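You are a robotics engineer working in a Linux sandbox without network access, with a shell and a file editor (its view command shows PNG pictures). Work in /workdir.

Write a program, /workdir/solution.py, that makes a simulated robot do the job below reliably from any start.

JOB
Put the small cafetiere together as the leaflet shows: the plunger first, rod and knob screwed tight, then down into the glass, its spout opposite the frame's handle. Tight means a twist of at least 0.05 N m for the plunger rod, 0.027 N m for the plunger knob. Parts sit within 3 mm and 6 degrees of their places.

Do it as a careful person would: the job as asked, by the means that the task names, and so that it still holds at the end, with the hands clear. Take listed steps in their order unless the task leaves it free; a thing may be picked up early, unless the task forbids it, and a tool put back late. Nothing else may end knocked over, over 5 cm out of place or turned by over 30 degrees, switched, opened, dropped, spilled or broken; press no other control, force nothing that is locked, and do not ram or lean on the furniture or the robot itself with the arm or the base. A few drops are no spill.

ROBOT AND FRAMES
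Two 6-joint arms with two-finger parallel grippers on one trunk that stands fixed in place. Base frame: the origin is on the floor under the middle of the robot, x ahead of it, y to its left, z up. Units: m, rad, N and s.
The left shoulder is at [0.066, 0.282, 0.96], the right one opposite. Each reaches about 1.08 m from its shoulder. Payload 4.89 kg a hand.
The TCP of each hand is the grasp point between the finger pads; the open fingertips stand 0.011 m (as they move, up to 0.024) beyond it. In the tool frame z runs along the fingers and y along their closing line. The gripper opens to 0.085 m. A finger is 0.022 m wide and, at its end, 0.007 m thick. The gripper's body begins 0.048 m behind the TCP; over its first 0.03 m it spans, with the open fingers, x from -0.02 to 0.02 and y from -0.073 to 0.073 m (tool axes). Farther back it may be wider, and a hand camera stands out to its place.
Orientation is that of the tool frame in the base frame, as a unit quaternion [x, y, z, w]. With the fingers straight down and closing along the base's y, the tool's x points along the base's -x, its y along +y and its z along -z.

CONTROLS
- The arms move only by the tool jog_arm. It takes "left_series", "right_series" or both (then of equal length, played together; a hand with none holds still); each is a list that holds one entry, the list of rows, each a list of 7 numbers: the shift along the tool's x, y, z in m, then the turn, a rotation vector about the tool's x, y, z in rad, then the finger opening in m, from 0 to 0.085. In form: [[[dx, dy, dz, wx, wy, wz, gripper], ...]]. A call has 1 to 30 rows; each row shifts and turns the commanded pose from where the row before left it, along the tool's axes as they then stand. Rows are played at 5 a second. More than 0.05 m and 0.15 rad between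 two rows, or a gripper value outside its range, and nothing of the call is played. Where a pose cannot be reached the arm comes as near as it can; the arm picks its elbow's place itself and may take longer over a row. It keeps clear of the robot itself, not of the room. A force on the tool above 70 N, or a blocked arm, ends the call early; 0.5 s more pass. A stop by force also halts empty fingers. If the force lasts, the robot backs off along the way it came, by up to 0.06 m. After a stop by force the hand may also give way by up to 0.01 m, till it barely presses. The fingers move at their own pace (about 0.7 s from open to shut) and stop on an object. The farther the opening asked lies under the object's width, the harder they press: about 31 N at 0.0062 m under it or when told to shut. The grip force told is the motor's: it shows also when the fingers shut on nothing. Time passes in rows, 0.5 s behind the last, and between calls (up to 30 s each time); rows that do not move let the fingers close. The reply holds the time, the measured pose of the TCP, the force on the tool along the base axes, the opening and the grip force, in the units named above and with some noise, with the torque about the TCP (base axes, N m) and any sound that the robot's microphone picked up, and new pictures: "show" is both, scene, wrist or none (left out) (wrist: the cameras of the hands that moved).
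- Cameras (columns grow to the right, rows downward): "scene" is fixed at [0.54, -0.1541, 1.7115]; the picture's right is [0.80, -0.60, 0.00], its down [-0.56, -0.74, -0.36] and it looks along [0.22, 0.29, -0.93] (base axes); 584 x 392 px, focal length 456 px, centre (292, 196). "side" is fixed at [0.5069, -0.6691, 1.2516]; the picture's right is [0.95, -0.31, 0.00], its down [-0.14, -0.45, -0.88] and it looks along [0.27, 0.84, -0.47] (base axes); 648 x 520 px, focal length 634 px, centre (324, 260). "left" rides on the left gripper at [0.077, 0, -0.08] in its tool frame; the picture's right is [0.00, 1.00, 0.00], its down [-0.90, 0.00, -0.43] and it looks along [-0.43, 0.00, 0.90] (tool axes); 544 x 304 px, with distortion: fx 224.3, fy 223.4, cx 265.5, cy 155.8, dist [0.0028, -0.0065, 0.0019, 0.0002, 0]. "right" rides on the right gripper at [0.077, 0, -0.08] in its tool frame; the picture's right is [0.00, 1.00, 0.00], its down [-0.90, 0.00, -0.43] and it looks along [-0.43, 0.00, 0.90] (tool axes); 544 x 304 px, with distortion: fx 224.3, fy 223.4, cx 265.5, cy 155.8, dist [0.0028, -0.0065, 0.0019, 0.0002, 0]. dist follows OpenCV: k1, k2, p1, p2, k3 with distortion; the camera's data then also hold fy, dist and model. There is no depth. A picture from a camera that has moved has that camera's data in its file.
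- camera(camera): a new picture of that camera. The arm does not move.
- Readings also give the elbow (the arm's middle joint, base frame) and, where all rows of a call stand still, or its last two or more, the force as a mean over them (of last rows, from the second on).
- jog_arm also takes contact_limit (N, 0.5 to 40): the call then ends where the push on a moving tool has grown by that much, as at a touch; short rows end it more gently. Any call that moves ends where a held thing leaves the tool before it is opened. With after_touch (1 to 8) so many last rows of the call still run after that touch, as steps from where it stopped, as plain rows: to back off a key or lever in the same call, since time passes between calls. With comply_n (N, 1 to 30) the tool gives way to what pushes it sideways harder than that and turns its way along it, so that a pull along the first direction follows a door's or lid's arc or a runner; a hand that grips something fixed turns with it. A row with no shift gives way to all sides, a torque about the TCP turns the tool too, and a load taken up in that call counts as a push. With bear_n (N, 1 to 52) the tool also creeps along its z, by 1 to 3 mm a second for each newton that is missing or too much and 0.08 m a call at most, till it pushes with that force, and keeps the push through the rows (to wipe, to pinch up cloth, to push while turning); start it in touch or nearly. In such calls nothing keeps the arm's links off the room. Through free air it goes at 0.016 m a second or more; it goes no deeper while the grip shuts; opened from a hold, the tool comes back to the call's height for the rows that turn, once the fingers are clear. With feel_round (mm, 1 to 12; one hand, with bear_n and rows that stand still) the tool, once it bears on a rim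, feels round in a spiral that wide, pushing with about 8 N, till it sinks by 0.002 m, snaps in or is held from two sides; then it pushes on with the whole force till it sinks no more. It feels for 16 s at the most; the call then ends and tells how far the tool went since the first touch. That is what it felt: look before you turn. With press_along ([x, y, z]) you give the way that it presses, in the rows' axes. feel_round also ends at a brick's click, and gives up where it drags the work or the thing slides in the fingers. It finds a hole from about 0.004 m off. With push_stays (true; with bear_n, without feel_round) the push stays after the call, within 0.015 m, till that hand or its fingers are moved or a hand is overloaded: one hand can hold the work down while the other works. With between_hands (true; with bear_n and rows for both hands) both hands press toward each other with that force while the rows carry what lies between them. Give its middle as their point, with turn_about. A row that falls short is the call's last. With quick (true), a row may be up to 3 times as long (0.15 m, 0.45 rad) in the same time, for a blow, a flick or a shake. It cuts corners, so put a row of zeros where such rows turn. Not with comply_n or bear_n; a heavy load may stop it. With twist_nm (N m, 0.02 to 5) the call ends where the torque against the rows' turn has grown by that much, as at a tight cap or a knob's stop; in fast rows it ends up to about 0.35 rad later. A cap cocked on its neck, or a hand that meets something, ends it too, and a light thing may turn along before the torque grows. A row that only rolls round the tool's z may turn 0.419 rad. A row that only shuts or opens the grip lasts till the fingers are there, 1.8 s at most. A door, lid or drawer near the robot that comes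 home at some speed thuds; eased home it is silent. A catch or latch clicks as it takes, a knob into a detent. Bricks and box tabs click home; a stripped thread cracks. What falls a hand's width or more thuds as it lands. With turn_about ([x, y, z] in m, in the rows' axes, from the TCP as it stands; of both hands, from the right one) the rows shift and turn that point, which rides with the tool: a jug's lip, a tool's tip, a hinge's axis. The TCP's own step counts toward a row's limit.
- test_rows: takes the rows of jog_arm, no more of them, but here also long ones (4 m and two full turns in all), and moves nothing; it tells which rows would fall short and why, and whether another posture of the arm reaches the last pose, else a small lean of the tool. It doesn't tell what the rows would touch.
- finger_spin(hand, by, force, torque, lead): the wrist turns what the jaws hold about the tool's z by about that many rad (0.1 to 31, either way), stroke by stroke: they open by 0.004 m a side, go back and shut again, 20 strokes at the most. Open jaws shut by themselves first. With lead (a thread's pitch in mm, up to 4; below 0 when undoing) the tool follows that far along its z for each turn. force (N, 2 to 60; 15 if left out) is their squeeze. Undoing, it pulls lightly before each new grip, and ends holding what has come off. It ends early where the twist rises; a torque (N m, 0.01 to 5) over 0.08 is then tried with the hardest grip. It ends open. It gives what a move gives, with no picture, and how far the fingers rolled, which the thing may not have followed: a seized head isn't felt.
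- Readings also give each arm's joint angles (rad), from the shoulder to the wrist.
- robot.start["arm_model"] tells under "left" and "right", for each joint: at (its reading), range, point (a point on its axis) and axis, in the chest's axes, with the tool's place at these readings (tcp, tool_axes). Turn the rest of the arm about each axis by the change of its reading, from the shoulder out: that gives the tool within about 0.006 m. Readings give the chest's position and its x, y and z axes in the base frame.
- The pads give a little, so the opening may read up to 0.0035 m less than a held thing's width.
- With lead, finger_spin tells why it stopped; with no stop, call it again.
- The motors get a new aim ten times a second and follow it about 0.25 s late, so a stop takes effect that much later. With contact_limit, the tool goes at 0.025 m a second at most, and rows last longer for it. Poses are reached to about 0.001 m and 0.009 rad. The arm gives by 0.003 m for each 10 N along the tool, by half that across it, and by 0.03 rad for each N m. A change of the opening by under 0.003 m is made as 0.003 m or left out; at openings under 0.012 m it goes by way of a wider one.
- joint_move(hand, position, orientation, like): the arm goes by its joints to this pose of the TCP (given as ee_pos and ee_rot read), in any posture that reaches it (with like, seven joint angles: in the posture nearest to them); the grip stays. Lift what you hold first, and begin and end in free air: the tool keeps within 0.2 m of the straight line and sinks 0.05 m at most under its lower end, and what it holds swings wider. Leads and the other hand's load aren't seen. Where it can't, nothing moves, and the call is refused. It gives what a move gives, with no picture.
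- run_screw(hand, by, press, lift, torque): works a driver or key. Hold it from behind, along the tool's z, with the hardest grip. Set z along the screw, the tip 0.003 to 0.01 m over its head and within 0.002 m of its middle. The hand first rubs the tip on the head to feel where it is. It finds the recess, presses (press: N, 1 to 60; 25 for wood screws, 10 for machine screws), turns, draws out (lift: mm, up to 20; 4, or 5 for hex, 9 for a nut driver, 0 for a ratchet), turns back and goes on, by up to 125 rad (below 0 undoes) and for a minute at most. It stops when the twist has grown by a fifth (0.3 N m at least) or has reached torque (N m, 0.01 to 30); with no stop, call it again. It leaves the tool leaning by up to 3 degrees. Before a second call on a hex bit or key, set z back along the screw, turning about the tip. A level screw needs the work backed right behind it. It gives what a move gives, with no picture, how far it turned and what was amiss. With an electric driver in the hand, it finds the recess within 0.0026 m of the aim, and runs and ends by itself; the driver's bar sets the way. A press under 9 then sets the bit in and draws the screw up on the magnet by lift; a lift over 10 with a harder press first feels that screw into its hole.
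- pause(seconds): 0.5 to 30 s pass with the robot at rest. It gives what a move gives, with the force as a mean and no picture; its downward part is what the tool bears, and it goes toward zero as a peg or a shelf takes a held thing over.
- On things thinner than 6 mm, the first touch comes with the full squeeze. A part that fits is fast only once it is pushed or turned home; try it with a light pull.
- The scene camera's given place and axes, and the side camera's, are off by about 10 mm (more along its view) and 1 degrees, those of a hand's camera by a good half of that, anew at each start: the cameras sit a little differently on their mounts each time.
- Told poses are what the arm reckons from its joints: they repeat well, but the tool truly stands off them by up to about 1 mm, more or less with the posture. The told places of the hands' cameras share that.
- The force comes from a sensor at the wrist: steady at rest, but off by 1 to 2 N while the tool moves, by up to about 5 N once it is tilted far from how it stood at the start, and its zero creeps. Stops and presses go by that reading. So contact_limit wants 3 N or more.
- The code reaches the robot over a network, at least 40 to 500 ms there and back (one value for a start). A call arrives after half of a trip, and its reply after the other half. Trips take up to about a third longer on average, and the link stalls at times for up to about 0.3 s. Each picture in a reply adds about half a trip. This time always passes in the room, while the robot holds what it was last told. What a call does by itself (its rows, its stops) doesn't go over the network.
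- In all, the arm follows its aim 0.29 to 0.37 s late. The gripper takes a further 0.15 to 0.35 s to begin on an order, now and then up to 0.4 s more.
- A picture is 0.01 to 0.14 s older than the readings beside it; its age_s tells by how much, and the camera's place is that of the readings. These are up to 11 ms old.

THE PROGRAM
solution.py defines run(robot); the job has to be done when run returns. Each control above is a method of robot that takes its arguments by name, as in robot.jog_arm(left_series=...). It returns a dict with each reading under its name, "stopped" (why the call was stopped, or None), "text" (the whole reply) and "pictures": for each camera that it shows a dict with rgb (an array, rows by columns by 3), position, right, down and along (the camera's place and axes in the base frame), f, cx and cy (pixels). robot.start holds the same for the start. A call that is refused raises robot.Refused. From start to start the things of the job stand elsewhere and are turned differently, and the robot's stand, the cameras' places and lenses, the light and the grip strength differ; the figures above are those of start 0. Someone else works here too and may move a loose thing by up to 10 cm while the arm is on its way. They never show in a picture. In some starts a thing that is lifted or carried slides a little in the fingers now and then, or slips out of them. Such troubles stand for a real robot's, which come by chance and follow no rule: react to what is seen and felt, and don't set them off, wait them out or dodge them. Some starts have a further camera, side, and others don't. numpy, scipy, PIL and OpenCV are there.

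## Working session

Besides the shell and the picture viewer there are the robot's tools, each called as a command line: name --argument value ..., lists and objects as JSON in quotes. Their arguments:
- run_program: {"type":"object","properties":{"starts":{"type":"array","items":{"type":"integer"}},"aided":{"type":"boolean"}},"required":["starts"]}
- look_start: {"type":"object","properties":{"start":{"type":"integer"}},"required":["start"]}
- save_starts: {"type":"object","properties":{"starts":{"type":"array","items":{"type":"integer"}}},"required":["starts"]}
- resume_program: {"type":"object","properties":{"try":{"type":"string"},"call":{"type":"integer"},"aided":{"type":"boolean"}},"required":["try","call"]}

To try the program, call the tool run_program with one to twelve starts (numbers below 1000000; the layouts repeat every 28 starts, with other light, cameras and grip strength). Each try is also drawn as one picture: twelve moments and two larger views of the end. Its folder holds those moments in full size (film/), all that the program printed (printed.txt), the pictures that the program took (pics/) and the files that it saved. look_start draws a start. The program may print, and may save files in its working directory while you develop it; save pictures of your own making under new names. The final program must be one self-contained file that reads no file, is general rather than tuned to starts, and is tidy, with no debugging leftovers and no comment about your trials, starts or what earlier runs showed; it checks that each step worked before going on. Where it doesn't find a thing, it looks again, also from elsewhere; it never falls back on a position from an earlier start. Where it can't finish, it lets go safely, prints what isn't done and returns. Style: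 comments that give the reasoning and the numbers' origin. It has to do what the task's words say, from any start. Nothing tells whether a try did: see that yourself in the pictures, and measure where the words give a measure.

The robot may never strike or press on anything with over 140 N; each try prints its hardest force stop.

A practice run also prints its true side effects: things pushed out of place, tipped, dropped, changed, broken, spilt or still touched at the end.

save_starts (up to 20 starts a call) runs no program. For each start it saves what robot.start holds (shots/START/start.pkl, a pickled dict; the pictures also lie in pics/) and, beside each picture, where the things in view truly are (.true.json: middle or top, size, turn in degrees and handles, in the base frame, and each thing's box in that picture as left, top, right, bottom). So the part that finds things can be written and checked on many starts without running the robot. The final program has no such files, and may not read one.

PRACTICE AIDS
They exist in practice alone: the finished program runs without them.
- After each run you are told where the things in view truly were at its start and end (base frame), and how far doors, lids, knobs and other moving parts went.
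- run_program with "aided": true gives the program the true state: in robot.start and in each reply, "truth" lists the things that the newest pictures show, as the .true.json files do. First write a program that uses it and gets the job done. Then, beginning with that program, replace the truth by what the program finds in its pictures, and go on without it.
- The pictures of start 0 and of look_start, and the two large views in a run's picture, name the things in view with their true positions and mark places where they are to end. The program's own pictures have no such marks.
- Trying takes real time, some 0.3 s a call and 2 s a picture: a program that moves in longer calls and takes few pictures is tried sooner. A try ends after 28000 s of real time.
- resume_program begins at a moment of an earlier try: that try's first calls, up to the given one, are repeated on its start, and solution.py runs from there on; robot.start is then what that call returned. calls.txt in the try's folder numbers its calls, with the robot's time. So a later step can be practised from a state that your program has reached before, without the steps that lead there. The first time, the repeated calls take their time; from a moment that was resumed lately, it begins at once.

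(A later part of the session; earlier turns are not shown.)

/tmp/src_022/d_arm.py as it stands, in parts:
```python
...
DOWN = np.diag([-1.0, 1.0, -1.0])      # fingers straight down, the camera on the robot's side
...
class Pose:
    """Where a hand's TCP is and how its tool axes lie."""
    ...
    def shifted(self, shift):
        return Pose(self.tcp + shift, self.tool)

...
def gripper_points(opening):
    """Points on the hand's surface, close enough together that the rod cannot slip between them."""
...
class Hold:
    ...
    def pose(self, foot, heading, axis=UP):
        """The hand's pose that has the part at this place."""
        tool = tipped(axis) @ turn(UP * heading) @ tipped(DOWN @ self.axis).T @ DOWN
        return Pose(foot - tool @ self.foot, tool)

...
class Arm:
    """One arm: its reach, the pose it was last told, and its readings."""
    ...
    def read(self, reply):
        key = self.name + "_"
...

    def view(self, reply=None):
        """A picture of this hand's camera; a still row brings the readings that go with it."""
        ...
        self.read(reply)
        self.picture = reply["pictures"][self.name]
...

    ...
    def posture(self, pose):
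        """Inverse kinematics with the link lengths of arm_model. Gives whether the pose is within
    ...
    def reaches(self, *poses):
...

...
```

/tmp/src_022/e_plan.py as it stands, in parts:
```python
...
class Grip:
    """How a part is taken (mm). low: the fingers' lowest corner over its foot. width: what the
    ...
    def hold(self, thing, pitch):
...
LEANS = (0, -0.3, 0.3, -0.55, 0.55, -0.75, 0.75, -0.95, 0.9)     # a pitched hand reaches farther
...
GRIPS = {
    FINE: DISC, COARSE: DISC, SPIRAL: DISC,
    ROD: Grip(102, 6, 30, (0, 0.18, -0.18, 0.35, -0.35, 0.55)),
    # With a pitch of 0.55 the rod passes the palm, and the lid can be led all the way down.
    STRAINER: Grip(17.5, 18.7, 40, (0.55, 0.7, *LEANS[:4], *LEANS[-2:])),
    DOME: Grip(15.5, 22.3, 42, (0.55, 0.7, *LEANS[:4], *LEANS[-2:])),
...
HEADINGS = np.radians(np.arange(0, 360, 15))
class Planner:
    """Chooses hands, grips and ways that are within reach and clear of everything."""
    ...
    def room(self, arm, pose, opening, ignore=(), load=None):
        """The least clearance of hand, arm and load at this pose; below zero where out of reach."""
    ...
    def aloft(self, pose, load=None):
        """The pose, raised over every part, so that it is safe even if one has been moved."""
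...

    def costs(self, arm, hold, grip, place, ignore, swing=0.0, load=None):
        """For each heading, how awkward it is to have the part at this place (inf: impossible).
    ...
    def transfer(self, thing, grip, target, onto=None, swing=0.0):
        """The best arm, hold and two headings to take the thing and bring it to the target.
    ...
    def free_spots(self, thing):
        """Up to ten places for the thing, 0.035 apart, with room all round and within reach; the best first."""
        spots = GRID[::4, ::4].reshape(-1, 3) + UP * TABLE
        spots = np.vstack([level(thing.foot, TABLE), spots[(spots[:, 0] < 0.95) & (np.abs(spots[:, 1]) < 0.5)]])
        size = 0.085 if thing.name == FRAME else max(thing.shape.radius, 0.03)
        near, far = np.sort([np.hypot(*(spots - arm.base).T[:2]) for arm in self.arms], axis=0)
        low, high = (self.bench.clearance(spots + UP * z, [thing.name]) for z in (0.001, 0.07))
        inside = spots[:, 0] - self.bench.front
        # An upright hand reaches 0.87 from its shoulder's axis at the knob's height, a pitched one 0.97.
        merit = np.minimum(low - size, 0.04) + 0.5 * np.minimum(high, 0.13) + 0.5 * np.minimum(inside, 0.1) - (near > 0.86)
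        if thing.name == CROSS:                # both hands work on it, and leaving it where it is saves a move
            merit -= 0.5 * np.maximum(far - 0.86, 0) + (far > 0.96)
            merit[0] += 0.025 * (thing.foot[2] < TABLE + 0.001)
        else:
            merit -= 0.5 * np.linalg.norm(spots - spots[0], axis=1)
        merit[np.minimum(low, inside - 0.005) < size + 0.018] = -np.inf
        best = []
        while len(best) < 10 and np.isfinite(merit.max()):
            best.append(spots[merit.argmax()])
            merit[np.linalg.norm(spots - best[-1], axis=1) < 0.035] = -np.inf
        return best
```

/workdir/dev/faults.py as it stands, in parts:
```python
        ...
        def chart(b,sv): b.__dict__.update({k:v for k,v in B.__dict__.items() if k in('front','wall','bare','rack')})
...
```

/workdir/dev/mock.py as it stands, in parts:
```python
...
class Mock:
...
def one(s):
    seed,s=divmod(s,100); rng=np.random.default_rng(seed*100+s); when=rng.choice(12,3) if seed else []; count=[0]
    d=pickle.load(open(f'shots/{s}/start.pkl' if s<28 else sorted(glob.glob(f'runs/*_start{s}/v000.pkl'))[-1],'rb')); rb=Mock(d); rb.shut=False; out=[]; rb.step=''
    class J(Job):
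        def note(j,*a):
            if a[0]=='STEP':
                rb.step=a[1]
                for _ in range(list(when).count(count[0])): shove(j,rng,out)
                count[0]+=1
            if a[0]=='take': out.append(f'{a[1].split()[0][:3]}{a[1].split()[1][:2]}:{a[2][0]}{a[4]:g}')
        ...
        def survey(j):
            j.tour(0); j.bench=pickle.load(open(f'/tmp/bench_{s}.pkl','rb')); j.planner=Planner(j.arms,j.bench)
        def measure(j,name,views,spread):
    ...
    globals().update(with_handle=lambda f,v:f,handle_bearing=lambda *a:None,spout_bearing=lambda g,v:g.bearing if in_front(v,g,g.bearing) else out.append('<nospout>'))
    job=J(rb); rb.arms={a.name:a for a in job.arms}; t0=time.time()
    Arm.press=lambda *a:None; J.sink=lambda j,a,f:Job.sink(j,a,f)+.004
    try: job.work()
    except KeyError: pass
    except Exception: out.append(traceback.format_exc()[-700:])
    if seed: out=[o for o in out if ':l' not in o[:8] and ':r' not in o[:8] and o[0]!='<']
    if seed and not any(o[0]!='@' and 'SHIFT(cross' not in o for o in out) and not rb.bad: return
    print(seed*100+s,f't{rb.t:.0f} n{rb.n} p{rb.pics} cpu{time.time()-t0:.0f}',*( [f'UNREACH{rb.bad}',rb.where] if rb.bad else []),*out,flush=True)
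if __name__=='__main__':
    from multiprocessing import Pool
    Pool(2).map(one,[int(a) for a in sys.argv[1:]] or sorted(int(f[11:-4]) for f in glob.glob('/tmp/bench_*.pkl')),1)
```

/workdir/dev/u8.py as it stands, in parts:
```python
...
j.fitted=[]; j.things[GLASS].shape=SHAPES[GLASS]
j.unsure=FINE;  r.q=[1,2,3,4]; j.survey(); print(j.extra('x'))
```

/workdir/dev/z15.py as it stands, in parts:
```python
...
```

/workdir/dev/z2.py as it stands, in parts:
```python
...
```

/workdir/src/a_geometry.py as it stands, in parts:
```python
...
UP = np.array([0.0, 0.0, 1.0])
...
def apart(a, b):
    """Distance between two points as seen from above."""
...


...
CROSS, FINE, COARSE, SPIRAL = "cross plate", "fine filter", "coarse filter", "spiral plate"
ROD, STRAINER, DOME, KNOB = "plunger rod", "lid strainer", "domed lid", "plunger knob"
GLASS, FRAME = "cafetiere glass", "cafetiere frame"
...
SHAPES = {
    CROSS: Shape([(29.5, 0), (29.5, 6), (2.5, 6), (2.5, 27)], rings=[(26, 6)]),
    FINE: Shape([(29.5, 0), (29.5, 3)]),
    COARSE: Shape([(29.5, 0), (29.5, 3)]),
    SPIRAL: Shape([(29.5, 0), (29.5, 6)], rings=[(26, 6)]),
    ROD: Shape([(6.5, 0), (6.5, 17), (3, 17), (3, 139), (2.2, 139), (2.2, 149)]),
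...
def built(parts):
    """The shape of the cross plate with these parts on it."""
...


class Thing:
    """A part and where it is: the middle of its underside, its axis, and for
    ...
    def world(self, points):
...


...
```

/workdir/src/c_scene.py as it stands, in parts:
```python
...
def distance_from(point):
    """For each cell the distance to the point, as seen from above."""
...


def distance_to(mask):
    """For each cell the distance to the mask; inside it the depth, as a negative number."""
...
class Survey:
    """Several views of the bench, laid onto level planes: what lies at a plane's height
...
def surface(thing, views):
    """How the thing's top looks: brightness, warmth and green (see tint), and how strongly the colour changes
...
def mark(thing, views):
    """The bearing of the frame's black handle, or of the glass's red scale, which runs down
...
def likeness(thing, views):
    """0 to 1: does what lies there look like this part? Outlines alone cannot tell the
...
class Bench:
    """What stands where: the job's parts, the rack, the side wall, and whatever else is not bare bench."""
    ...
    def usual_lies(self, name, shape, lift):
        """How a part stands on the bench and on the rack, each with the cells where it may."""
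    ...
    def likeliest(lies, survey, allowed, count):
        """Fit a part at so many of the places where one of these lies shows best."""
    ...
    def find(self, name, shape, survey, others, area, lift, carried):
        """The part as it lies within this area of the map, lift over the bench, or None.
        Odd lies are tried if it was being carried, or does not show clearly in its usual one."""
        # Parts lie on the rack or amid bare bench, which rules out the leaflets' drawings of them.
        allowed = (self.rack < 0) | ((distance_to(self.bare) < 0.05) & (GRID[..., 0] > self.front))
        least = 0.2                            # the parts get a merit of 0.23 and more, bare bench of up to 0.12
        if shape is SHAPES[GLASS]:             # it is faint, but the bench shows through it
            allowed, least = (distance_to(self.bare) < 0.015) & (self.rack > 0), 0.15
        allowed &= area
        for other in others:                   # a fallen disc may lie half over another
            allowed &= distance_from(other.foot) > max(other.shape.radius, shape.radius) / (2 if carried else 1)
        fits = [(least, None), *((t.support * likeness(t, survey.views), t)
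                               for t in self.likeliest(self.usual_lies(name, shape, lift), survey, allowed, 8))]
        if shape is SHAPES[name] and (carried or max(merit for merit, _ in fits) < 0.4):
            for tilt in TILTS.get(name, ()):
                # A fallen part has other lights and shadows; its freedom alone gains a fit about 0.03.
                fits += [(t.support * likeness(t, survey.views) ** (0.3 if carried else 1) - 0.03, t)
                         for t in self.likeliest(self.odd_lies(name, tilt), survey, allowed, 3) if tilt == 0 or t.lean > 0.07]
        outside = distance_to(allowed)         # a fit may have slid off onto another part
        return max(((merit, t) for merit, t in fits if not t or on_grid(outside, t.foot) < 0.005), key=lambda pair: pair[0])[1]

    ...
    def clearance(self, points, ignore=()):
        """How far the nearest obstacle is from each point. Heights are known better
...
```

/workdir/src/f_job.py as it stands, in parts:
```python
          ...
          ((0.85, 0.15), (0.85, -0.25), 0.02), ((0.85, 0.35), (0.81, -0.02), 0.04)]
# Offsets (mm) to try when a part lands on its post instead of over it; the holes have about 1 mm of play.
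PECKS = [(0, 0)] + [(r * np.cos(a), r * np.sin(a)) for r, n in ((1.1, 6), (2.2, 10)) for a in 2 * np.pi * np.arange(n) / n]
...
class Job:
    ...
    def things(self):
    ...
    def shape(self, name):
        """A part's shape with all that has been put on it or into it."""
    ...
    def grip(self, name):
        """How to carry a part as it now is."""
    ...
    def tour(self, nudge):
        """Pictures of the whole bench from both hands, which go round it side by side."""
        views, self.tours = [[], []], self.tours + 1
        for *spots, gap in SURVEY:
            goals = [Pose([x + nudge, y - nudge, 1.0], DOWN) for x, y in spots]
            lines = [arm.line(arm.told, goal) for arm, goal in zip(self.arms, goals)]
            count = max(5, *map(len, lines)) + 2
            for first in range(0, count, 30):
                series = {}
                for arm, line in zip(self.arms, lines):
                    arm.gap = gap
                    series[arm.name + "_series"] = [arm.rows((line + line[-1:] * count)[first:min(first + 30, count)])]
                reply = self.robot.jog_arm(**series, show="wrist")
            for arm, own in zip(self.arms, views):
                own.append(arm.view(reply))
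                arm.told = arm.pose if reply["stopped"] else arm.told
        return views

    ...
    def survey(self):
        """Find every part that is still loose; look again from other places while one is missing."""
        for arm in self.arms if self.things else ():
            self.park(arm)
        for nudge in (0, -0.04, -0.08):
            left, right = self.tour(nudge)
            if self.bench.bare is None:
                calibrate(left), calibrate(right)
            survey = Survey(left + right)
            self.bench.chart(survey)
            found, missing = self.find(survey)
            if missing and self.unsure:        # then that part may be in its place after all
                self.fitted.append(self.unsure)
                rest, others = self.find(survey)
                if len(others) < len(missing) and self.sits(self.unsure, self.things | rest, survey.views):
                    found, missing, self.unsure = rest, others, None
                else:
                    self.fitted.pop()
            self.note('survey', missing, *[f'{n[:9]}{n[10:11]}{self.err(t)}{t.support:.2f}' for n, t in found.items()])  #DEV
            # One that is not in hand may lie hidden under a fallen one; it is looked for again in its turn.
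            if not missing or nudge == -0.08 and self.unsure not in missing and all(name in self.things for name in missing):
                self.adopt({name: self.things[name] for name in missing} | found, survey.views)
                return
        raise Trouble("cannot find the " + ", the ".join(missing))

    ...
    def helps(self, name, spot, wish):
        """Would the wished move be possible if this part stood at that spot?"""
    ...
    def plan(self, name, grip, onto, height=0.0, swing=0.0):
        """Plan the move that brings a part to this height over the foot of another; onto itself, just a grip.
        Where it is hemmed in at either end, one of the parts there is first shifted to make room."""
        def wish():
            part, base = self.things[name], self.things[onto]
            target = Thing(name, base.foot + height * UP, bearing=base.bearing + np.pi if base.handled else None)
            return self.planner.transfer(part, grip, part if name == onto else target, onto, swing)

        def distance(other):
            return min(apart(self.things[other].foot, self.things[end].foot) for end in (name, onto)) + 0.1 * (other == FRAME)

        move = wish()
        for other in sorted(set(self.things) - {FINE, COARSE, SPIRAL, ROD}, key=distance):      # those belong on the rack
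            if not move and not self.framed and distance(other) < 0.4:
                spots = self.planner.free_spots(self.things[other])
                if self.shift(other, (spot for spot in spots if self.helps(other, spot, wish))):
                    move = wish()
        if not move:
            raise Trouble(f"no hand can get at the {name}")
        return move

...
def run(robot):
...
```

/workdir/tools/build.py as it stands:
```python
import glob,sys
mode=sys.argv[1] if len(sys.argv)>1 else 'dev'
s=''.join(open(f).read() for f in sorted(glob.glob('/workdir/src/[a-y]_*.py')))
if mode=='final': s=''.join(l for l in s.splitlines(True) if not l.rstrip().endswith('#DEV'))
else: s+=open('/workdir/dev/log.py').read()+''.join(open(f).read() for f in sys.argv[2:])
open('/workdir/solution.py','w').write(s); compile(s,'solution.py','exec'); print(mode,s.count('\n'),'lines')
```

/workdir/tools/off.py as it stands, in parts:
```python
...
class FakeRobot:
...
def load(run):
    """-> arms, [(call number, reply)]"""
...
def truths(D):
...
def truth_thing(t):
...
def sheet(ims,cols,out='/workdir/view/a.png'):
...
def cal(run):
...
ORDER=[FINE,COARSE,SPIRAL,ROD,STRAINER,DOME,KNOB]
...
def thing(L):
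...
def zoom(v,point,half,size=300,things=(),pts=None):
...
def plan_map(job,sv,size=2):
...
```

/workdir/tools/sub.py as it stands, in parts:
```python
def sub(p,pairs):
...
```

```bash
cd /workdir && python - <<'E'
exec(open('tools/sub.py').read())
sub('src/f_job.py',[
("# Offsets (mm) to try","NUDGES = [(0, 0), (-0.04, 0.025), (-0.08, -0.05)]      # shifts of those stops for a second and a third look\n# Offsets (mm) to try"),
("goals = [Pose([x + nudge, y - nudge, 1.0], DOWN) for x, y in spots]","goals = [Pose([*np.add(spot, nudge), 1.0], DOWN) for spot in spots]"),
("for nudge in (0, -0.04, -0.08):","for nudge in NUDGES:"),
("nudge == -0.08 and","nudge is NUDGES[-1] and"),
])
E
sed -i 's/j.tour(0)/j.tour((0,0))/' dev/mock.py
OMP_NUM_THREADS=1 timeout 575 python dev/faults.py 0 2 > /tmp/faults.txt 2>&1; grep -c " ok " /tmp/faults.txt; grep -v " ok [0-9]*$" /tmp/faults.txt | cut -c1-700
```

```text
52
118 CRASH  line 94, in survey
    found, missing = self.find(survey)
                     ~~~~~~~~~^^^^^^^^
  File "/workdir/src/f_job.py", line 80, in find
    if thing := self.bench.find(name, shape, survey, found.values(), area, FRAME_FLOOR * self.framed, name == self.unsure):
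                ~~~~~~~~~~~~~~~^^^^^^^^^^^^^^^^^^^^^^^^^^^^^^^^^^^^^^^^^^^^^^^^^^^^^^^^^^^^^^^^^^^^^^^^^^^^^^^^^^^^^^^^^^^
  File "/workdir/dev/faults.py", line 29, in find
    t=W[name]
      ~^^^^^^
KeyError: 'cafetiere glass'
 0
97 FAIL ['put the domed lid on'] 5 5 2.53 8 [drop filter] !arse filter on: the coarse filter slipped out of the fingers !e domed lid on: no hand can get at the domed lid !e domed lid on: no hand can get at the domed lid !e domed lid on: no hand can get at the domed lid !e domed lid on: no hand can get at the domed lid !e domed lid on: no hand can get at the domed lid
1118 CRASH  line 94, in survey
    found, missing = self.find(survey)
                     ~~~~~~~~~^^^^^^^^
  File "/workdir/src/f_job.py", line 80, in find
    if thing := self.bench.find(name, shape, survey, found.values(), area, FRAME_FLOOR * self.framed, name == self.unsure):
                ~~~~~~~~~~~~~~~^^^^^^^^^^^^^^^^^^^^^^^^^^^^^^^^^^^^^^^^^^^^^^^^^^^^^^^^^^^^^^^^^^^^^^^^^^^^^^^^^^^^^^^^^^^
  File "/workdir/dev/faults.py", line 29, in find
    t=W[name]
      ~^^^^^^
KeyError: 'cafetiere glass'
 0
1097 FAIL ['put the domed lid on'] 5 5 2.53 10 !id strainer on: lid strainer not there !id strainer on: lid strainer not there !e domed lid on: no hand can get at the domed lid !e domed lid on: no hand can get at the domed lid !e domed lid on: no hand can get at the domed lid !e domed lid on: no hand can get at the domed lid !e domed lid on: no hand can get at the domed lid
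```

```bash
cd /workdir && python dev/mock.py 13 41 97 2>&1 | cut -c1-400; cat > dev/y8.py <<'E'
exec(open('/workdir/tools/off.py').read())
for s in (13,41,97):
    d=pickle.load(open(f'shots/{s}/start.pkl' if s<28 else sorted(glob.glob(f'runs/*_start{s}/v000.pkl'))[-1],'rb')); b=pickle.load(open(f'/tmp/bench_{s}.pkl','rb'))
    arms=[Arm(FakeRobot(d),h) for h in('left','right')]; pl=Planner(arms,b); t=b.things[DOME]; print(s,t.foot*1e3,t.axis,[a.base for a in arms],{n:t.foot[:2] for n,t in b.things.items()})
    g=GRIPS[DOME]
    for a in arms:
        for p in g.pitches:
            h=g.hold(t,p); c=pl.costs(a,h,g,t,[DOME],0,h)
            best=min(np.linalg.norm(a.posture(pl.aloft(h.pose(t.foot,x),h))[3][4]-a.base) for x in HEADINGS)
            if best<.84: print('  ',a.name,p,round(best,3),np.degrees(HEADINGS[np.isfinite(c)]),c[np.isfinite(c)])
E
python dev/y8.py
```

```text
13 t689 n316 p70 cpu11 SHIFT(cross plate 0.18) cropl:l-0.55 finfi:r-0 coafi:r-0 spipl:l-0 pluro:r0.35 lidst:l0.55 domli:l-0.95 plukn:l-0 cropl:l-0 cafgl:l0.8 cafgl:l0.95 <nospout>
41 t688 n316 p70 cpu11 SHIFT(cross plate 0.18) cropl:l-0.55 finfi:r-0 coafi:r0.2 spipl:l-0 pluro:r0.35 lidst:l0.55 domli:l-0.95 plukn:l-0 cropl:l-0 cafgl:l0.8 cafgl:l0.95 <nospout>
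Could not put the domed lid on: no hand can get at the domed lid.
97 t360 n170 p38 cpu29 SHIFT(cross plate 0.18) cropl:l-0.55 finfi:r-0 coafi:r-0 spipl:l-0 pluro:r0.35 lidst:l0.55 !!put the domed lid on: no hand can get at the domed lid
13 [1008.15   85.16  740.  ] [0. 0. 1.] [array([0.06, 0.42, 0.96]), array([ 0.06, -0.42,  0.96])] {'fine filter': array([ 0.85, -0.02]), 'coarse filter': array([ 0.84, -0.1 ]), 'cafetiere frame': array([0.96, 0.5 ]), 'plunger knob': array([0.77, 0.44]), 'lid strainer': array([0.92, 0.28]), 'cross plate': array([0.89, 0.18]), 'spiral plate': array([0.85, 0.06]), 'plunger rod': array([ 0.92, -0.11]), 'domed lid': array([1.01, 0.09]), 'cafetiere glass': array([0.8 , 0.18])}
   left 0.55 0.792 [] []
   left 0.7 0.762 [] []
   left -0.55 0.792 [] []
   left -0.95 0.726 [120.] [7.53]
   left 0.9 0.732 [] []
   right 0.7 0.83 [] []
   right -0.95 0.794 [] []
   right 0.9 0.8 [] []
41 [1007.15   84.94  740.  ] [0. 0. 1.] [array([0.06, 0.42, 0.96]), array([ 0.06, -0.42,  0.96])] {'fine filter': array([ 0.85, -0.02]), 'coarse filter': array([ 0.84, -0.1 ]), 'cafetiere frame': array([0.96, 0.5 ]), 'plunger knob': array([0.77, 0.44]), 'lid strainer': array([0.92, 0.28]), 'cross plate': array([0.89, 0.18]), 'spiral plate': array([0.85, 0.06]), 'plunger rod': array([ 0.92, -0.11]), 'domed lid': array([1.01, 0.08]), 'cafetiere glass': array([0.8 , 0.17])}
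   left 0.55 0.791 [] []
   left 0.7 0.761 [] []
   left -0.55 0.791 [] []
   left -0.95 0.725 [120.] [5.16]
   left 0.9 0.731 [] []
   right 0.7 0.829 [] []
   right -0.95 0.794 [] []
   right 0.9 0.799 [] []
97 [1008.24   84.67  740.  ] [0. 0. 1.] [array([0.06, 0.42, 0.96]), array([ 0.06, -0.42,  0.96])] {'fine filter': array([ 0.85, -0.02]), 'coarse filter': array([ 0.84, -0.1 ]), 'cafetiere frame': array([0.96, 0.5 ]), 'plunger knob': array([0.77, 0.44]), 'lid strainer': array([0.92, 0.28]), 'cross plate': array([0.89, 0.18]), 'spiral plate': array([0.85, 0.06]), 'plunger rod': array([ 0.92, -0.11]), 'domed lid': array([1.01, 0.08]), 'cafetiere glass': array([0.8 , 0.17])}
   left 0.55 0.792 [] []
   left 0.7 0.762 [] []
   left -0.55 0.792 [] []
   left -0.95 0.727 [] []
   left 0.9 0.732 [] []
   right 0.7 0.83 [] []
   right -0.95 0.794 [] []
   right 0.9 0.8 [] []
```

```bash
cd /workdir && cat > dev/y8.py <<'E'
exec(open('/workdir/tools/off.py').read())
s=97
d=pickle.load(open(sorted(glob.glob(f'runs/*_start{s}/v000.pkl'))[-1],'rb')); b=pickle.load(open(f'/tmp/bench_{s}.pkl','rb'))
arms=[Arm(FakeRobot(d),h) for h in('left','right')]; pl=Planner(arms,b); t=b.things[DOME]
for n in ORDER[:5]: del b.things[n]
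b.things[CROSS]=Thing(CROSS,[.75,.07,.74],shape=built(ORDER[:5]))
g=GRIPS[DOME]; a=arms[0]
for p in (0.55,0.7,0.9,-0.55,-0.95):
    h=g.hold(t,p)
    for x in HEADINGS:
        pose=h.pose(t.foot,x)
        if a.reaches(pl.aloft(pose,h).shifted(.005*UP)):
            hand=gripper_points(g.wide); P=pose.world(hand)-UP*.006*(hand[:,2:]<-.04); c=b.clearance(P,[DOME]); L=a.posture(pose)[3]; cl=b.clearance(L-.04*UP)-.06
            print(p,round(np.degrees(x)),'hand',round(c.min()*1e3),P[c.argmin()],'links',(cl*1e3).round(),L[cl.argmin()],round(pl.room(a,pose,g.wide,[DOME])*1e3))
class J: bench=b
J.arms=arms
Image.fromarray(plan_map(J,None)).save('view/a.png')
E
python dev/y8.py; grep "take domed" runs/0*_start{41,97}/log.txt
```

```text
0.55 330 hand 22 [0.98 0.06 0.76] links [43. 96. -3. -3. 31. 60.] [0.81 0.16 0.94] -3
0.55 345 hand 30 [0.99 0.05 0.76] links [44. 76. -8. -8.  1. 40.] [0.8  0.14 0.94] -8
0.7 0 hand 36 [1.   0.06 0.76] links [ 36.  30. -25. -74. -36.  33.] [0.78 0.17 0.9 ] -74
0.7 15 hand 32 [0.99 0.1  0.76] links [ 61.  39. -42. -47. -64.   4.] [0.81 0.19 0.91] -64
0.7 300 hand 17 [0.98 0.08 0.76] links [ 58.  52. -25.  38.  47. 102.] [0.83 0.23 0.92] -25
0.7 315 hand 17 [0.98 0.07 0.76] links [ 34.  52. -57.   9.  70. 101.] [0.81 0.21 0.91] -57
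0.7 330 hand 20 [0.98 0.06 0.76] links [ 20.  52. -71. -24.  42.  83.] [0.79 0.18 0.9 ] -71
0.7 345 hand 26 [0.85 0.14 0.81] links [ 21.  51. -52. -58.   4.  60.] [0.79 0.21 0.9 ] -58
0.9 0 hand -30 [0.86 0.07 0.75] links [ 18.  -7. -32. -53. -35.  49.] [0.76 0.17 0.85] -53
0.9 15 hand -52 [0.87 0.03 0.75] links [ 45.   9. -46. -27. -81.  18.] [0.79 0.18 0.86] -81
0.9 300 hand 12 [0.97 0.07 0.76] links [ 48.  43.  -2.  64.  23. 105.] [0.82 0.26 0.87] -2
0.9 315 hand 13 [0.98 0.07 0.76] links [ 15. -10. -34.  32.  55.  82.] [0.79 0.23 0.86] -34
0.9 330 hand 5 [0.83 0.16 0.86] links [ -6. -21. -56.  -4.  45.  70.] [0.77 0.2  0.85] -56
0.9 345 hand 4 [0.84 0.17 0.86] links [ -4. -21. -38. -40.  14.  80.] [0.76 0.21 0.85] -40
-0.55 150 hand 22 [0.98 0.06 0.76] links [43. 96. -3. -3. 31. 60.] [0.81 0.16 0.94] -3
-0.95 120 hand 10 [0.97 0.07 0.76] links [46. 45.  4. 55. 21. 81.] [0.82 0.27 0.86] 4
-0.95 135 hand 13 [0.98 0.07 0.76] links [ 11. -10. -29.  37.  28.  58.] [0.79 0.24 0.85] -29
-0.95 150 hand 0 [0.83 0.16 0.85] links [-11. -41. -51.  -0.  38.  63.] [0.76 0.2  0.84] -51
-0.95 195 hand 29 [0.99 0.1  0.76] links [ 31.   4. -48. -28. -78.  20.] [0.78 0.18 0.84] -78
-0.95 210 hand 26 [0.99 0.1  0.76] links [ 49.  55.  -7. -35. -49.  -4.] [0.8  0.13 0.85] -1000
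runs/018_start41/log.txt:[200 t402 w1789] take domed lid left pitch 0.55 [345. 345.]
runs/020_start97/log.txt:[208 t436 w1768] take domed lid left pitch 0.55 [345.   0.]
```

View /workdir/view/a.png

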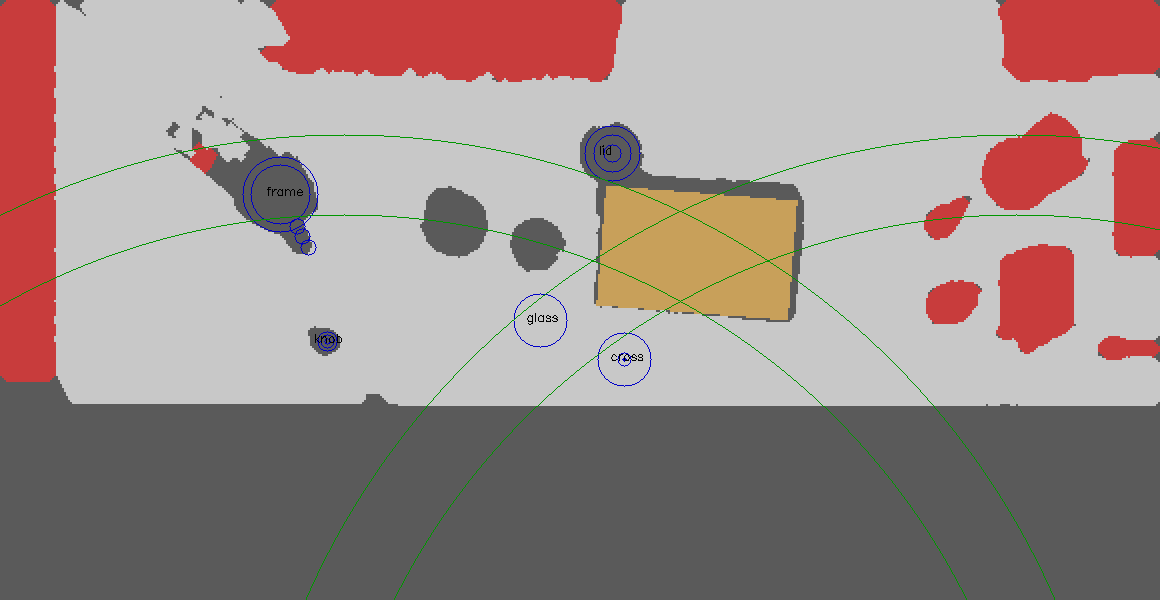

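```bash
cd /workdir && cat > dev/y8.py <<'E'
exec(open('/workdir/tools/off.py').read())
s=97
d=pickle.load(open(sorted(glob.glob(f'runs/*_start{s}/v000.pkl'))[-1],'rb')); b=pickle.load(open(f'/tmp/bench_{s}.pkl','rb'))
job=Job(FakeRobot(d)); job.bench=b; job.planner=pl=Planner(job.arms,b); job.fitted=ORDER[:5]
for a in job.arms: a.told=a.rest
for n in ORDER[:5]: del b.things[n]
b.things[CROSS]=Thing(CROSS,[.75,.07,.74],shape=built(ORDER[:5]))
wish=lambda: pl.transfer(b.things[DOME],GRIPS[DOME],Thing(DOME,b.things[CROSS].foot+UP*.0535),CROSS)
print(wish())
for n in (GLASS,CROSS):
  for sp in pl.free_spots(b.things[n]):
    m=pl.transfer(b.things[n],job.grip(n),Thing(n,sp)); m2=pl.transfer(b.things[n],Grip(112,67,85,LEANS),Thing(n,sp)) if n==GLASS else None
    print(n,sp,job.helps(n,sp,wish),m is not None,m2 is not None)
E
python dev/y8.py
```

```text
None
cafetiere glass [0.8  0.17 0.74] False True True
cafetiere glass [0.82 0.21 0.74] False True True
cafetiere glass [0.79 0.23 0.74] False True True
cafetiere glass [0.85 0.19 0.74] False True True
cafetiere glass [0.85 0.23 0.74] False True True
cafetiere glass [0.82 0.25 0.74] False True True
cafetiere glass [0.88 0.17 0.74] False True True
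cafetiere glass [0.88 0.21 0.74] False True True
cafetiere glass [0.77 0.2  0.74] False True True
cafetiere glass [0.79 0.27 0.74] False True True
cross plate [0.75 0.07 0.74] False True False
cross plate [0.75 0.02 0.74] False True False
cross plate [ 0.75 -0.03  0.74] False True False
cross plate [ 0.75 -0.07  0.74] False True False
cross plate [ 0.75 -0.19  0.74] False True False
cross plate [ 0.78 -0.21  0.74] False True False
cross plate [ 0.75 -0.23  0.74] False True False
cross plate [ 0.81 -0.19  0.74] False True False
cross plate [ 0.84 -0.21  0.74] False True False
cross plate [ 0.81 -0.23  0.74] False True False
```

```bash
cd /workdir && cat dev/t5.py; grep -n "Bench.find\|\.find(" dev/z3.py dev/z15.py | head
```

```text
exec(open('/workdir/tools/off.py').read())
from multiprocessing import Pool
def one(r):
    arms,D=load(r); D=D[:5]; T=truths(D); V=[]
    for h,a in arms.items():
        W=[a.view(d) for _,d in D[1:]]; calibrate(W); V+=W
    t0=time.time(); S=Survey(V); B=Bench(); B.chart(S); out=[]; found={}
    for n in (FINE,COARSE,FRAME,KNOB,STRAINER,CROSS,SPIRAL,ROD,DOME,GLASS):
        tr=truth_thing(T[n]); c=B.find(n,SHAPES[n],S,found.values())
        if c is None: out.append(f'{n[:6]} NONE'); continue
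        if n==GLASS: c.bearing=mark(c,V)[0]
        if n==FRAME: c=with_handle(c,V)
        found[n]=c; e=apart(c.foot+c.axis*c.shape.height/2,tr.foot)*1e3; lean=np.degrees(np.arccos(min(1,c.axis[2]))); m=c.support*likeness(c,V)
        if e>3 or lean>.1 or T[n]['tilt']>3 or m<.3 and n not in (GLASS,FRAME) or lean<.1 and abs(c.foot[2]-tr.foot[2])>.003: out.append(f'{n} e{e:.0f} z{(c.foot[2]-tr.foot[2])*1e3:.0f} lean{lean:.0f}/{T[n]["tilt"]} m{m:.2f} s{c.support:.2f} {np.array(surface(c,V)) if m<.8*c.support else ""}')
        if n in(GLASS,FRAME) and m<.28: out.append(f'{n[10:]} m{m:.2f} clear{mark(c,V)[1]:.2f} db{np.degrees(wrap(c.bearing-np.radians(T[n]["yaw"]+180*(n==GLASS)))):.1f}')
    B.things=found; B.mark_strange(); pickle.dump(B,open('/tmp/bench_'+r.split('start')[1]+'.pkl','wb'))
    print(r[8+5:],round(time.time()-t0),'|'.join(out),end='\n' if out else '; ',flush=True)
if __name__=='__main__': Pool(2).map(one,sys.argv[1:] or sorted(glob.glob('runs/01[5689]_start*')+glob.glob('runs/02[01]_start*')),1)
dev/z3.py:12:            c=B.find(name,SHAPES[name],S,others,carried=True)
dev/z15.py:9:        c=B.find(ROD,SHAPES[ROD],S,others,carried=hole is not None)
```

```bash
cd /workdir && sed -i 's/c=B.find(n,SHAPES\[n\],S,found.values())/c=B.find(n,SHAPES[n],S,found.values(),True,0,False)/; s/runs\/02\[01\]_start/runs\/02[012]_start/' dev/t5.py && sed -i 's/B.find(name,SHAPES\[name\],S,others,carried=True)/B.find(name,SHAPES[name],S,others,True,0,True)/' dev/z3.py && sed -i 's/S,others,carried=hole is not None)/S,others,True,0,hole is not None)/' dev/z15.py && python - <<'E'
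exec(open('tools/sub.py').read())
sub('src/e_plan.py',[
('''"""Up to ten places for the thing, 0.035 apart, with room all round and within reach; the best first."""''','''"""Up to 20 places for the thing, ever farther apart, with room all round and within reach; the best first."""'''),
("while len(best) < 10 and","while len(best) < 20 and"),
("axis=1) < 0.035] = -np.inf","axis=1) < 0.03 + 0.004 * len(best)] = -np.inf"),
])
sub('src/f_job.py',[
('''            if not move and not self.framed and distance(other) < 0.4:
''','''            if not move and not self.framed and (other in (name, onto) or self.helps(other, 0 * UP, wish)):    # 0: off the bench
'''),
])
s=open('dev/mock.py').read()
s=s.replace("divmod(s,100); rng=np.random.default_rng(seed*100+s)","divmod(s,1000); rng=np.random.default_rng(seed*1000+s)").replace("print(seed*100+s","print(seed*1000+s")
s=s.replace("[int(a) for a in sys.argv[1:]] or sorted(int(f[11:-4]) for f in glob.glob('/tmp/bench_*.pkl'))","[int(a) for a in sys.argv[1:]] if sys.argv[1]!='seeds' else [1000*k+s for k in range(*map(int,sys.argv[2:])) for s in {int(f[11:-4])%28:int(f[11:-4]) for f in sorted(glob.glob('/tmp/bench_*.pkl'),key=lambda f:int(f[11:-4]))}.values()]")
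open('dev/mock.py','w').write(s)
E
OMP_NUM_THREADS=1 python dev/t5.py > /tmp/t5.txt 2>&1; cat /tmp/t5.txt | cut -c1-260
```

```text
Still running in the background as job /tmp/bash_jobs.1000/f0c45865dd58 (pid 10591).
```

```bash
cd /workdir && cut -c1-200 /tmp/t5.txt | sed 's/_start/_/g' | head -60; OMP_NUM_THREADS=1 timeout 560 python dev/mock.py seeds 0 1 > /tmp/m0.txt 2>&1; wc -l /tmp/m0.txt; grep "!!\|UNREACH\|SHIFT([^c]\|SHIFT(caf\|Trace" /tmp/m0.txt | cut -c1-330
```

```text
t1 12 ; t0 12 ; t13 12 cafetiere frame e3 z0 lean0/0 m0.39 s0.39 
t17 13 cross plate e3 z0 lean0/0 m0.41 s0.42 
t18 13 glass m0.26 clear0.66 db-1.0
t20 26 domed lid e1 z17 lean20/21 m0.53 s0.53 
t21 26 lid strainer e1 z5 lean6/6 m0.42 s0.42 
t24 13 ; t27 21 ; t5 23 domed lid e1 z11 lean13/15 m0.46 s0.47 
t9 11 ; t6 23 ; t28 23 ; t32 14 ; t29 37 ; t33 28 domed lid e0 z10 lean18/15 m0.46 s0.47 
t37 27 glass m0.27 clear0.69 db-0.3
t42 12 ; t45 13 ; t41 57 ; t46 24 cross plate e5 z0 lean0/0 m0.38 s0.39 
t49 39 lid strainer e1 z4 lean7/6 m0.37 s0.37 
t48 54 domed lid e1 z17 lean20/21 m0.45 s0.46 
t52 14 ; t58 15 ; t59 40 ; t63 26 glass m0.27 clear0.82 db0.2
t64 14 ; t66 28 ; t68 13 ; t67 38 ; t71 26 ; t75 13 ; t78 12 ; t72 44 cafetiere frame e3 z0 lean0/0 m0.34 s0.34 |plunger rod e1 z0 lean0/0 m0.27 s0.28 |domed lid e3 z0 lean0/0 m0.36 s0.37 |glass m0.24
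t79 12 ; t101 12 ; t105 34 lid strainer e1 z5 lean6/6 m0.44 s0.44 
t104 37 domed lid e1 z18 lean21/21 m0.41 s0.42 
t108 12 ; t110 12 glass m0.24 clear0.70 db0.8
t109 35 ; t85 23 ; t86 24 ; t88 25 ; t89 25 domed lid e0 z10 lean14/15 m0.51 s0.51 
t98 24 ; t114 13 ; t97 55 ; t115 13 ; t119 12 ; t120 13 ; t118 47 cross plate e3 z0 lean0/0 m0.37 s0.38 |glass m0.17 clear0.15 db-1.5
t122 13 ; t123 13 ; t124 22 ; t127 12 glass m0.27 clear0.70 db-1.2
t131 12 ; t140 12 ; t141 12 ; t142 12 glass m0.23 clear0.37 db4.0
t143 12 ; t144 11 ; t146 12 ; t145 25 domed lid e0 z11 lean14/15 m0.47 s0.48 
t147 12 glass m0.27 clear0.85 db1.0
t148 12 ; t150 11 glass m0.24 clear0.46 db2.7
t149 24 glass m0.26 clear0.72 db-0.2
t151 12 ; 
28 /tmp/m0.txt
97 t720 n331 p73 cpu34 SHIFT(cross plate 0.18) cropl:l-0.55 finfi:r-0 coafi:r-0 spipl:l-0 pluro:r0.35 lidst:l0.55 SHIFT(cafetiere glass 0.21) cafgl:l0.95 domli:l0.55 plukn:l-0 cropl:l-0.3 cafgl:l0.8 cafgl:l0.95 <nospout>
```

```bash
cd /workdir && cat > dev/y9.py <<'E'
exec(open('/workdir/tools/off.py').read())
def one(run):
    try: arms,D=cal(run)
    except Exception as e: return []
    if not all(k in D and len(D[k]['pictures'])==2 for k in (1,2,3,4)): return []
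    T=truths([(k,d) for k,d in D.items() if k<=4])
    if any(n not in T for n in SHAPES): return []
    sv=Survey([arms[h].view(D[k]) for h in arms for k in (1,2,3,4)]); b=Bench(); b.chart(sv); out=[]; db=distance_to(b.bare)
    k=truth_thing(T[GLASS]); allowed=(db < 0.015) & (b.rack > 0)
    for n in SHAPES:
        if n!=GLASS: o=truth_thing(T[n]); allowed &= distance_from(o.foot) > max(o.shape.radius, .034)
    for t in b.likeliest(b.usual_lies(GLASS,SHAPES[GLASS],0),sv,allowed,8):
        out.append((run[5:],apart(t.foot,k.foot)<.01,round(t.support,3),round(mark(t,sv.views)[1],2),min(T,key=lambda n:apart(T[n]['centre'],t.foot))[-8:],round(apart(t.foot,k.foot),2)))
    return out
if __name__=='__main__':
    from multiprocessing import Pool
    R=sum(Pool(2).map(one,sorted(glob.glob('runs/01[6-9]_*')+glob.glob('runs/02*')),1),[])
    print(*sorted([r for r in R if r[1]],key=lambda r:r[2])[:6],sep='\n'); print(*sorted([r for r in R if r[1]],key=lambda r:r[3])[:6],sep='\n');print(*sorted([r for r in R if not r[1]],key=lambda r:-r[2])[:8],sep='\n')
    arms,D=cal('runs/021_start118'); T=truths([(k,d) for k,d in D.items() if k<=4]); g=truth_thing(T[GLASS])
    sheet([zoom(arms[h].view(D[k]),g.foot+.06*UP,.1,280) for h in ('left',) for k in (1,2,3,4)],4)
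E
OMP_NUM_THREADS=1 python dev/y9.py
```

```text
('022_start142', True, 0.226, np.float64(0.37), 're glass', 0.0)
('019_start72', True, 0.239, np.float64(0.61), 're glass', 0.0)
('022_start150', True, 0.242, np.float64(0.46), 're glass', 0.0)
('020_start110', True, 0.243, np.float64(0.7), 're glass', 0.0)
('021_start118', True, 0.252, np.float64(0.15), 're glass', 0.0)
('022_start149', True, 0.256, np.float64(0.72), 're glass', 0.0)
('021_start118', True, 0.252, np.float64(0.15), 're glass', 0.0)
('017_start6', True, 0.355, np.float64(0.19), 're glass', 0.0)
('022_start146', True, 0.405, np.float64(0.19), 're glass', 0.0)
('016_start27', True, 0.395, np.float64(0.2), 're glass', 0.0)
('016_start6', True, 0.31, np.float64(0.3), 're glass', 0.0)
('019_start78', True, 0.389, np.float64(0.31), 're glass', 0.0)
('021_start127', False, 0.308, np.float64(0.02), 'leaflet', 0.47)
('019_start71', False, 0.253, np.float64(0.03), 'leaflet', 0.47)
('019_start68', False, 0.234, np.float64(0.12), 'leaflet', 0.43)
('022_start145', False, 0.23, np.float64(0.02), 'leaflet', 0.3)
('018_start33', False, 0.225, np.float64(0.02), 'leaflet', 0.3)
('022_start141', False, 0.224, np.float64(0.04), 'ss plate', 0.39)
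('021_start115', False, 0.202, np.float64(0.01), 'leaflet', 0.33)
('016_start1', False, 0.2, np.float64(0.06), 'ss plate', 0.39)
```

View /workdir/view/a.png

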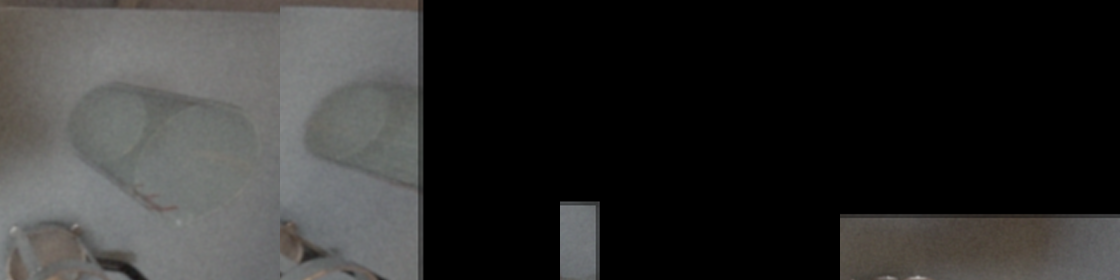

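```bash
cd /workdir && python - <<'E'
s=open('dev/y9.py').read()
s=s.replace("round(apart(t.foot,k.foot),2)))","round(apart(t.foot,k.foot),2),*np.round((surface(Thing(FINE,t.foot),sv.views) or (0,0,0))[:3],3).tolist()))")
s=s[:s.index("    print(*sorted")]+"""    pickle.dump(R,open('/tmp/y9.pkl','wb'))
    print(np.percentile([r[6:] for r in R if r[1]],[0,3,10,50,90,100],axis=0).T*100)
    print(*sorted([r for r in R if r[1]],key=lambda r:r[-1])[:4],sep='\\n');print(*sorted([r for r in R if not r[1] and r[2]>.14],key=lambda r:-r[-1])[:6],sep='\\n')
"""
open('dev/y9.py','w').write(s)
E
OMP_NUM_THREADS=1 python dev/y9.py
```

```text
[[-38.3  -32.81 -27.02 -15.6   -5.18  -1.8 ]
 [ -3.6   -2.25  -1.6    2.4    6.44  14.2 ]
 [  1.5    1.9    2.22   2.8    3.3    3.6 ]]
('018_start46', True, 0.308, np.float64(0.61), 're glass', 0.0, -0.313, 0.101, 0.015)
('016_start18', True, 0.257, np.float64(0.66), 're glass', 0.0, -0.383, 0.142, 0.016)
('018_start42', True, 0.315, np.float64(0.76), 're glass', 0.0, -0.238, 0.049, 0.019)
('020_start98', True, 0.298, np.float64(0.8), 're glass', 0.0, -0.189, 0.022, 0.019)
('020_start108', False, 0.152, np.float64(0.06), 're glass', 0.07, 0.01, -0.034, 0.024)
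('018_start52', False, 0.151, np.float64(0.17), 's drawer', 0.56, -0.601, 0.496, 0.019)
('020_start108', False, 0.142, np.float64(0.16), 's drawer', 0.56, -0.503, 0.39, 0.014)
('022_start141', False, 0.148, np.float64(0.16), 's drawer', 0.71, -0.618, 0.45, 0.012)
('022_start144', False, 0.153, np.float64(0.21), 's drawer', 0.67, -0.68, 0.425, 0.01)
('021_start124', False, 0.153, np.float64(0.16), 's drawer', 0.88, -0.701, 0.395, 0.006)
```

```bash
cd /workdir && python - <<'E'
import pickle,numpy as np
R=pickle.load(open('/tmp/y9.pkl','rb'))
m=lambda r:round(float(r[2]/(1+np.exp(-(r[3]+8*r[-1]-.2)/.04))),2)
print(sorted(m(r) for r in R if r[1])[:8], sorted((m(r),r[4]) for r in R if not r[1])[::-1][:8])
E
grep -n "def likeness" -A24 src/c_scene.py; grep -n "def surface" -A8 src/c_scene.py
```

```text
[0.23, 0.24, 0.24, 0.24, 0.25, 0.26, 0.26, 0.27] [(0.14, 's drawer'), (0.14, 's drawer'), (0.13, 's drawer'), (0.12, 's drawer'), (0.12, 's drawer'), (0.12, 's drawer'), (0.12, 's drawer'), (0.12, 're glass')]
186:def likeness(thing, views):
187-    """0 to 1: does what lies there look like this part? Outlines alone cannot tell the
188-    discs apart, nor the two lids. Each limit lies midway between the looks it parts."""
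189-    if thing.shape is not SHAPES[thing.name]:
190-        margin = 9.0                       # what has been put together is told by its outline
191-    elif thing.name in (GLASS, FRAME):
192-        margin = (mark(thing, views)[1] - (0.4 if thing.name == FRAME else 0.12)) / 0.04
193-    elif (look := surface(thing, views)) is None:
194-        margin = -1.0
195-    else:
196-        bright, warm, green, four, six = look
197-        # Steel in a shadow is as dark as the black parts, but warmer, so the two are added.
198-        light, gold = (bright + warm + 0.18) / 0.06, (green - 0.12) / 0.03
199-        cross, steel = (four - 0.28) / 0.04, max(light, (six - 0.32) / 0.04)
200-        # On the bare bench the rod would hardly stand, and there the sides of glass and frame look like it.
201-        margin = {CROSS: min(cross, -gold), FINE: gold, COARSE: -steel - (cross > 0), SPIRAL: min(steel, -gold, -cross),
202-                  ROD: 9 if thing.foot[2] > TABLE else 1, STRAINER: -light, DOME: min(light, -gold),
203-                  KNOB: -light - 3.5}[thing.name]
204-        if thing.name == KNOB:
205-            margin = min(margin, (0.3 - locate(Thing(KNOB, thing.foot, shape=BURR), views, 0.012).support) / 0.03)
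206-    return float(1 / (1 + np.exp(-np.clip(margin, -9, 9))))
207-
208-
209-class Bench:
210-    """What stands where: the job's parts, the rack, the side wall, and whatever else is not bare bench."""
104:def surface(thing, views):
105-    """How the thing's top looks: brightness, warmth and green (see tint), and how strongly the colour changes
106-    four and six times round the axis, as the spokes of cross plate and spiral plate make it do."""
107-    shape, a = thing.shape, np.linspace(0, 2 * np.pi, 48, endpoint=False)
108-    r = shape.radius * np.linspace(0.4, 0.75, 4)[:, None]
109-    upper = shape.profile[len(shape.profile) - 1 - shape.profile[::-1, 0].argmax():][::-1]
110-    points = thing.world(np.stack([r * np.cos(a), r * np.sin(a), np.interp(r, *upper.T) + 0 * a], -1))
111-    looks, power = [], 0
112-    for view in views:
```

```bash
cd /workdir && python - <<'E'
exec(open('tools/sub.py').read())
sub('src/c_scene.py',[
('''    elif thing.name in (GLASS, FRAME):
        margin = (mark(thing, views)[1] - (0.4 if thing.name == FRAME else 0.12)) / 0.04
''','''    elif thing.name == FRAME:
        margin = (mark(thing, views)[1] - 0.4) / 0.04
    elif thing.name == GLASS:              # its scale may show only edge-on, but it also tinges the bench green by 0.03
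        floor = surface(Thing(FINE, thing.foot), views)
        margin = (mark(thing, views)[1] + (8 * floor[2] if floor else 0) - 0.2) / 0.04
'''),
(('        least = 0.2 ','        allowed &= area'),'''        if shape is SHAPES[GLASS]:             # the bench shows through it
            allowed = (distance_to(self.bare) < 0.015) & (self.rack > 0)
'''),
('''        fits = [(least, None), *((t.support * likeness(t, survey.views), t)
                               for t''','''        # The parts get a merit of 0.23 and more, bare bench of up to 0.14.
        fits = [(0.18, None), *((t.support * likeness(t, survey.views), t)
                              for t'''),
])
E
OMP_NUM_THREADS=1 python dev/t5.py runs/021_start118 runs/022_start142 runs/019_start72 2>&1 | cut -c1-200; echo;  OMP_NUM_THREADS=1 timeout 1700 python dev/mock.py seeds 1 6 > /tmp/m1.txt 2>&1; wc -l /tmp/m1.txt; grep "!!\|UNREACH\|Trace" /tmp/m1.txt | cut -c1-330
```

```text
t142 13 glass m0.23 clear0.37 db4.0
t118 49 cross plate e3 z0 lean0/0 m0.37 s0.38 |glass m0.25 clear0.15 db-1.5
t72 47 cafetiere frame e3 z0 lean0/0 m0.34 s0.34 |plunger rod e1 z0 lean0/0 m0.27 s0.28 |domed lid e3 z0 lean0/0 m0.36 s0.37 |glass m0.24 clear0.61 db0.7
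Still running in the background as job /tmp/bash_jobs.1000/050027e9cc89 (pid 10888).
```

```bash
cd /workdir && wc -l /tmp/m1.txt; grep "!!\|UNREACH\|Trace" /tmp/m1.txt | cut -c1-330; grep -c SHIFT /tmp/m1.txt; awk '{print $5}' /tmp/m1.txt | grep cpu | sed 's/cpu//' | sort -n | tail -3
```

```text
7 /tmp/m1.txt
2145 t668 n311 p69 cpu10 UNREACH1 ('left', array([0.84, 0.12, 0.97]), 'put the plun', np.float64(0.803), ['start_thread', 'offer', 'visit', 'go']) SHIFT(cross plate 0.19) @ knob[0.9  0.14] @plate[0.82 0.07] SHIFT(cross plate 0.10) @glass[0.86 0.46]
7
40
43
69
```

```bash
cd /workdir && python tools/build.py final && (python -m pyflakes solution.py 2>&1 | head); awk 'length>125' solution.py | wc -l; python tools/build.py dev && sed -i 's/j.unsure=FINE;  r.q/j.unsure=FINE; r.q/' dev/u8.py && python dev/u8.py 2>&1 | tail -5 && rm -rf /tmp/src_023 && cp -r src /tmp/src_023; df -h /workdir | tail -1
```

```text
final 1763 lines
python3.13: No module named pyflakes
18
dev 1852 lines
    exec(open('/workdir/solution.py').read()); warnings.simplefilter('ignore',ResourceWarning)
ResourceWarning: unclosed file <_io.TextIOWrapper name='/workdir/solution.py' mode='r' encoding='UTF-8'>
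-1.5393478273860035
-1.5495266092254427
False
/dev/vda        252G  6.6G   75G   9% /
```

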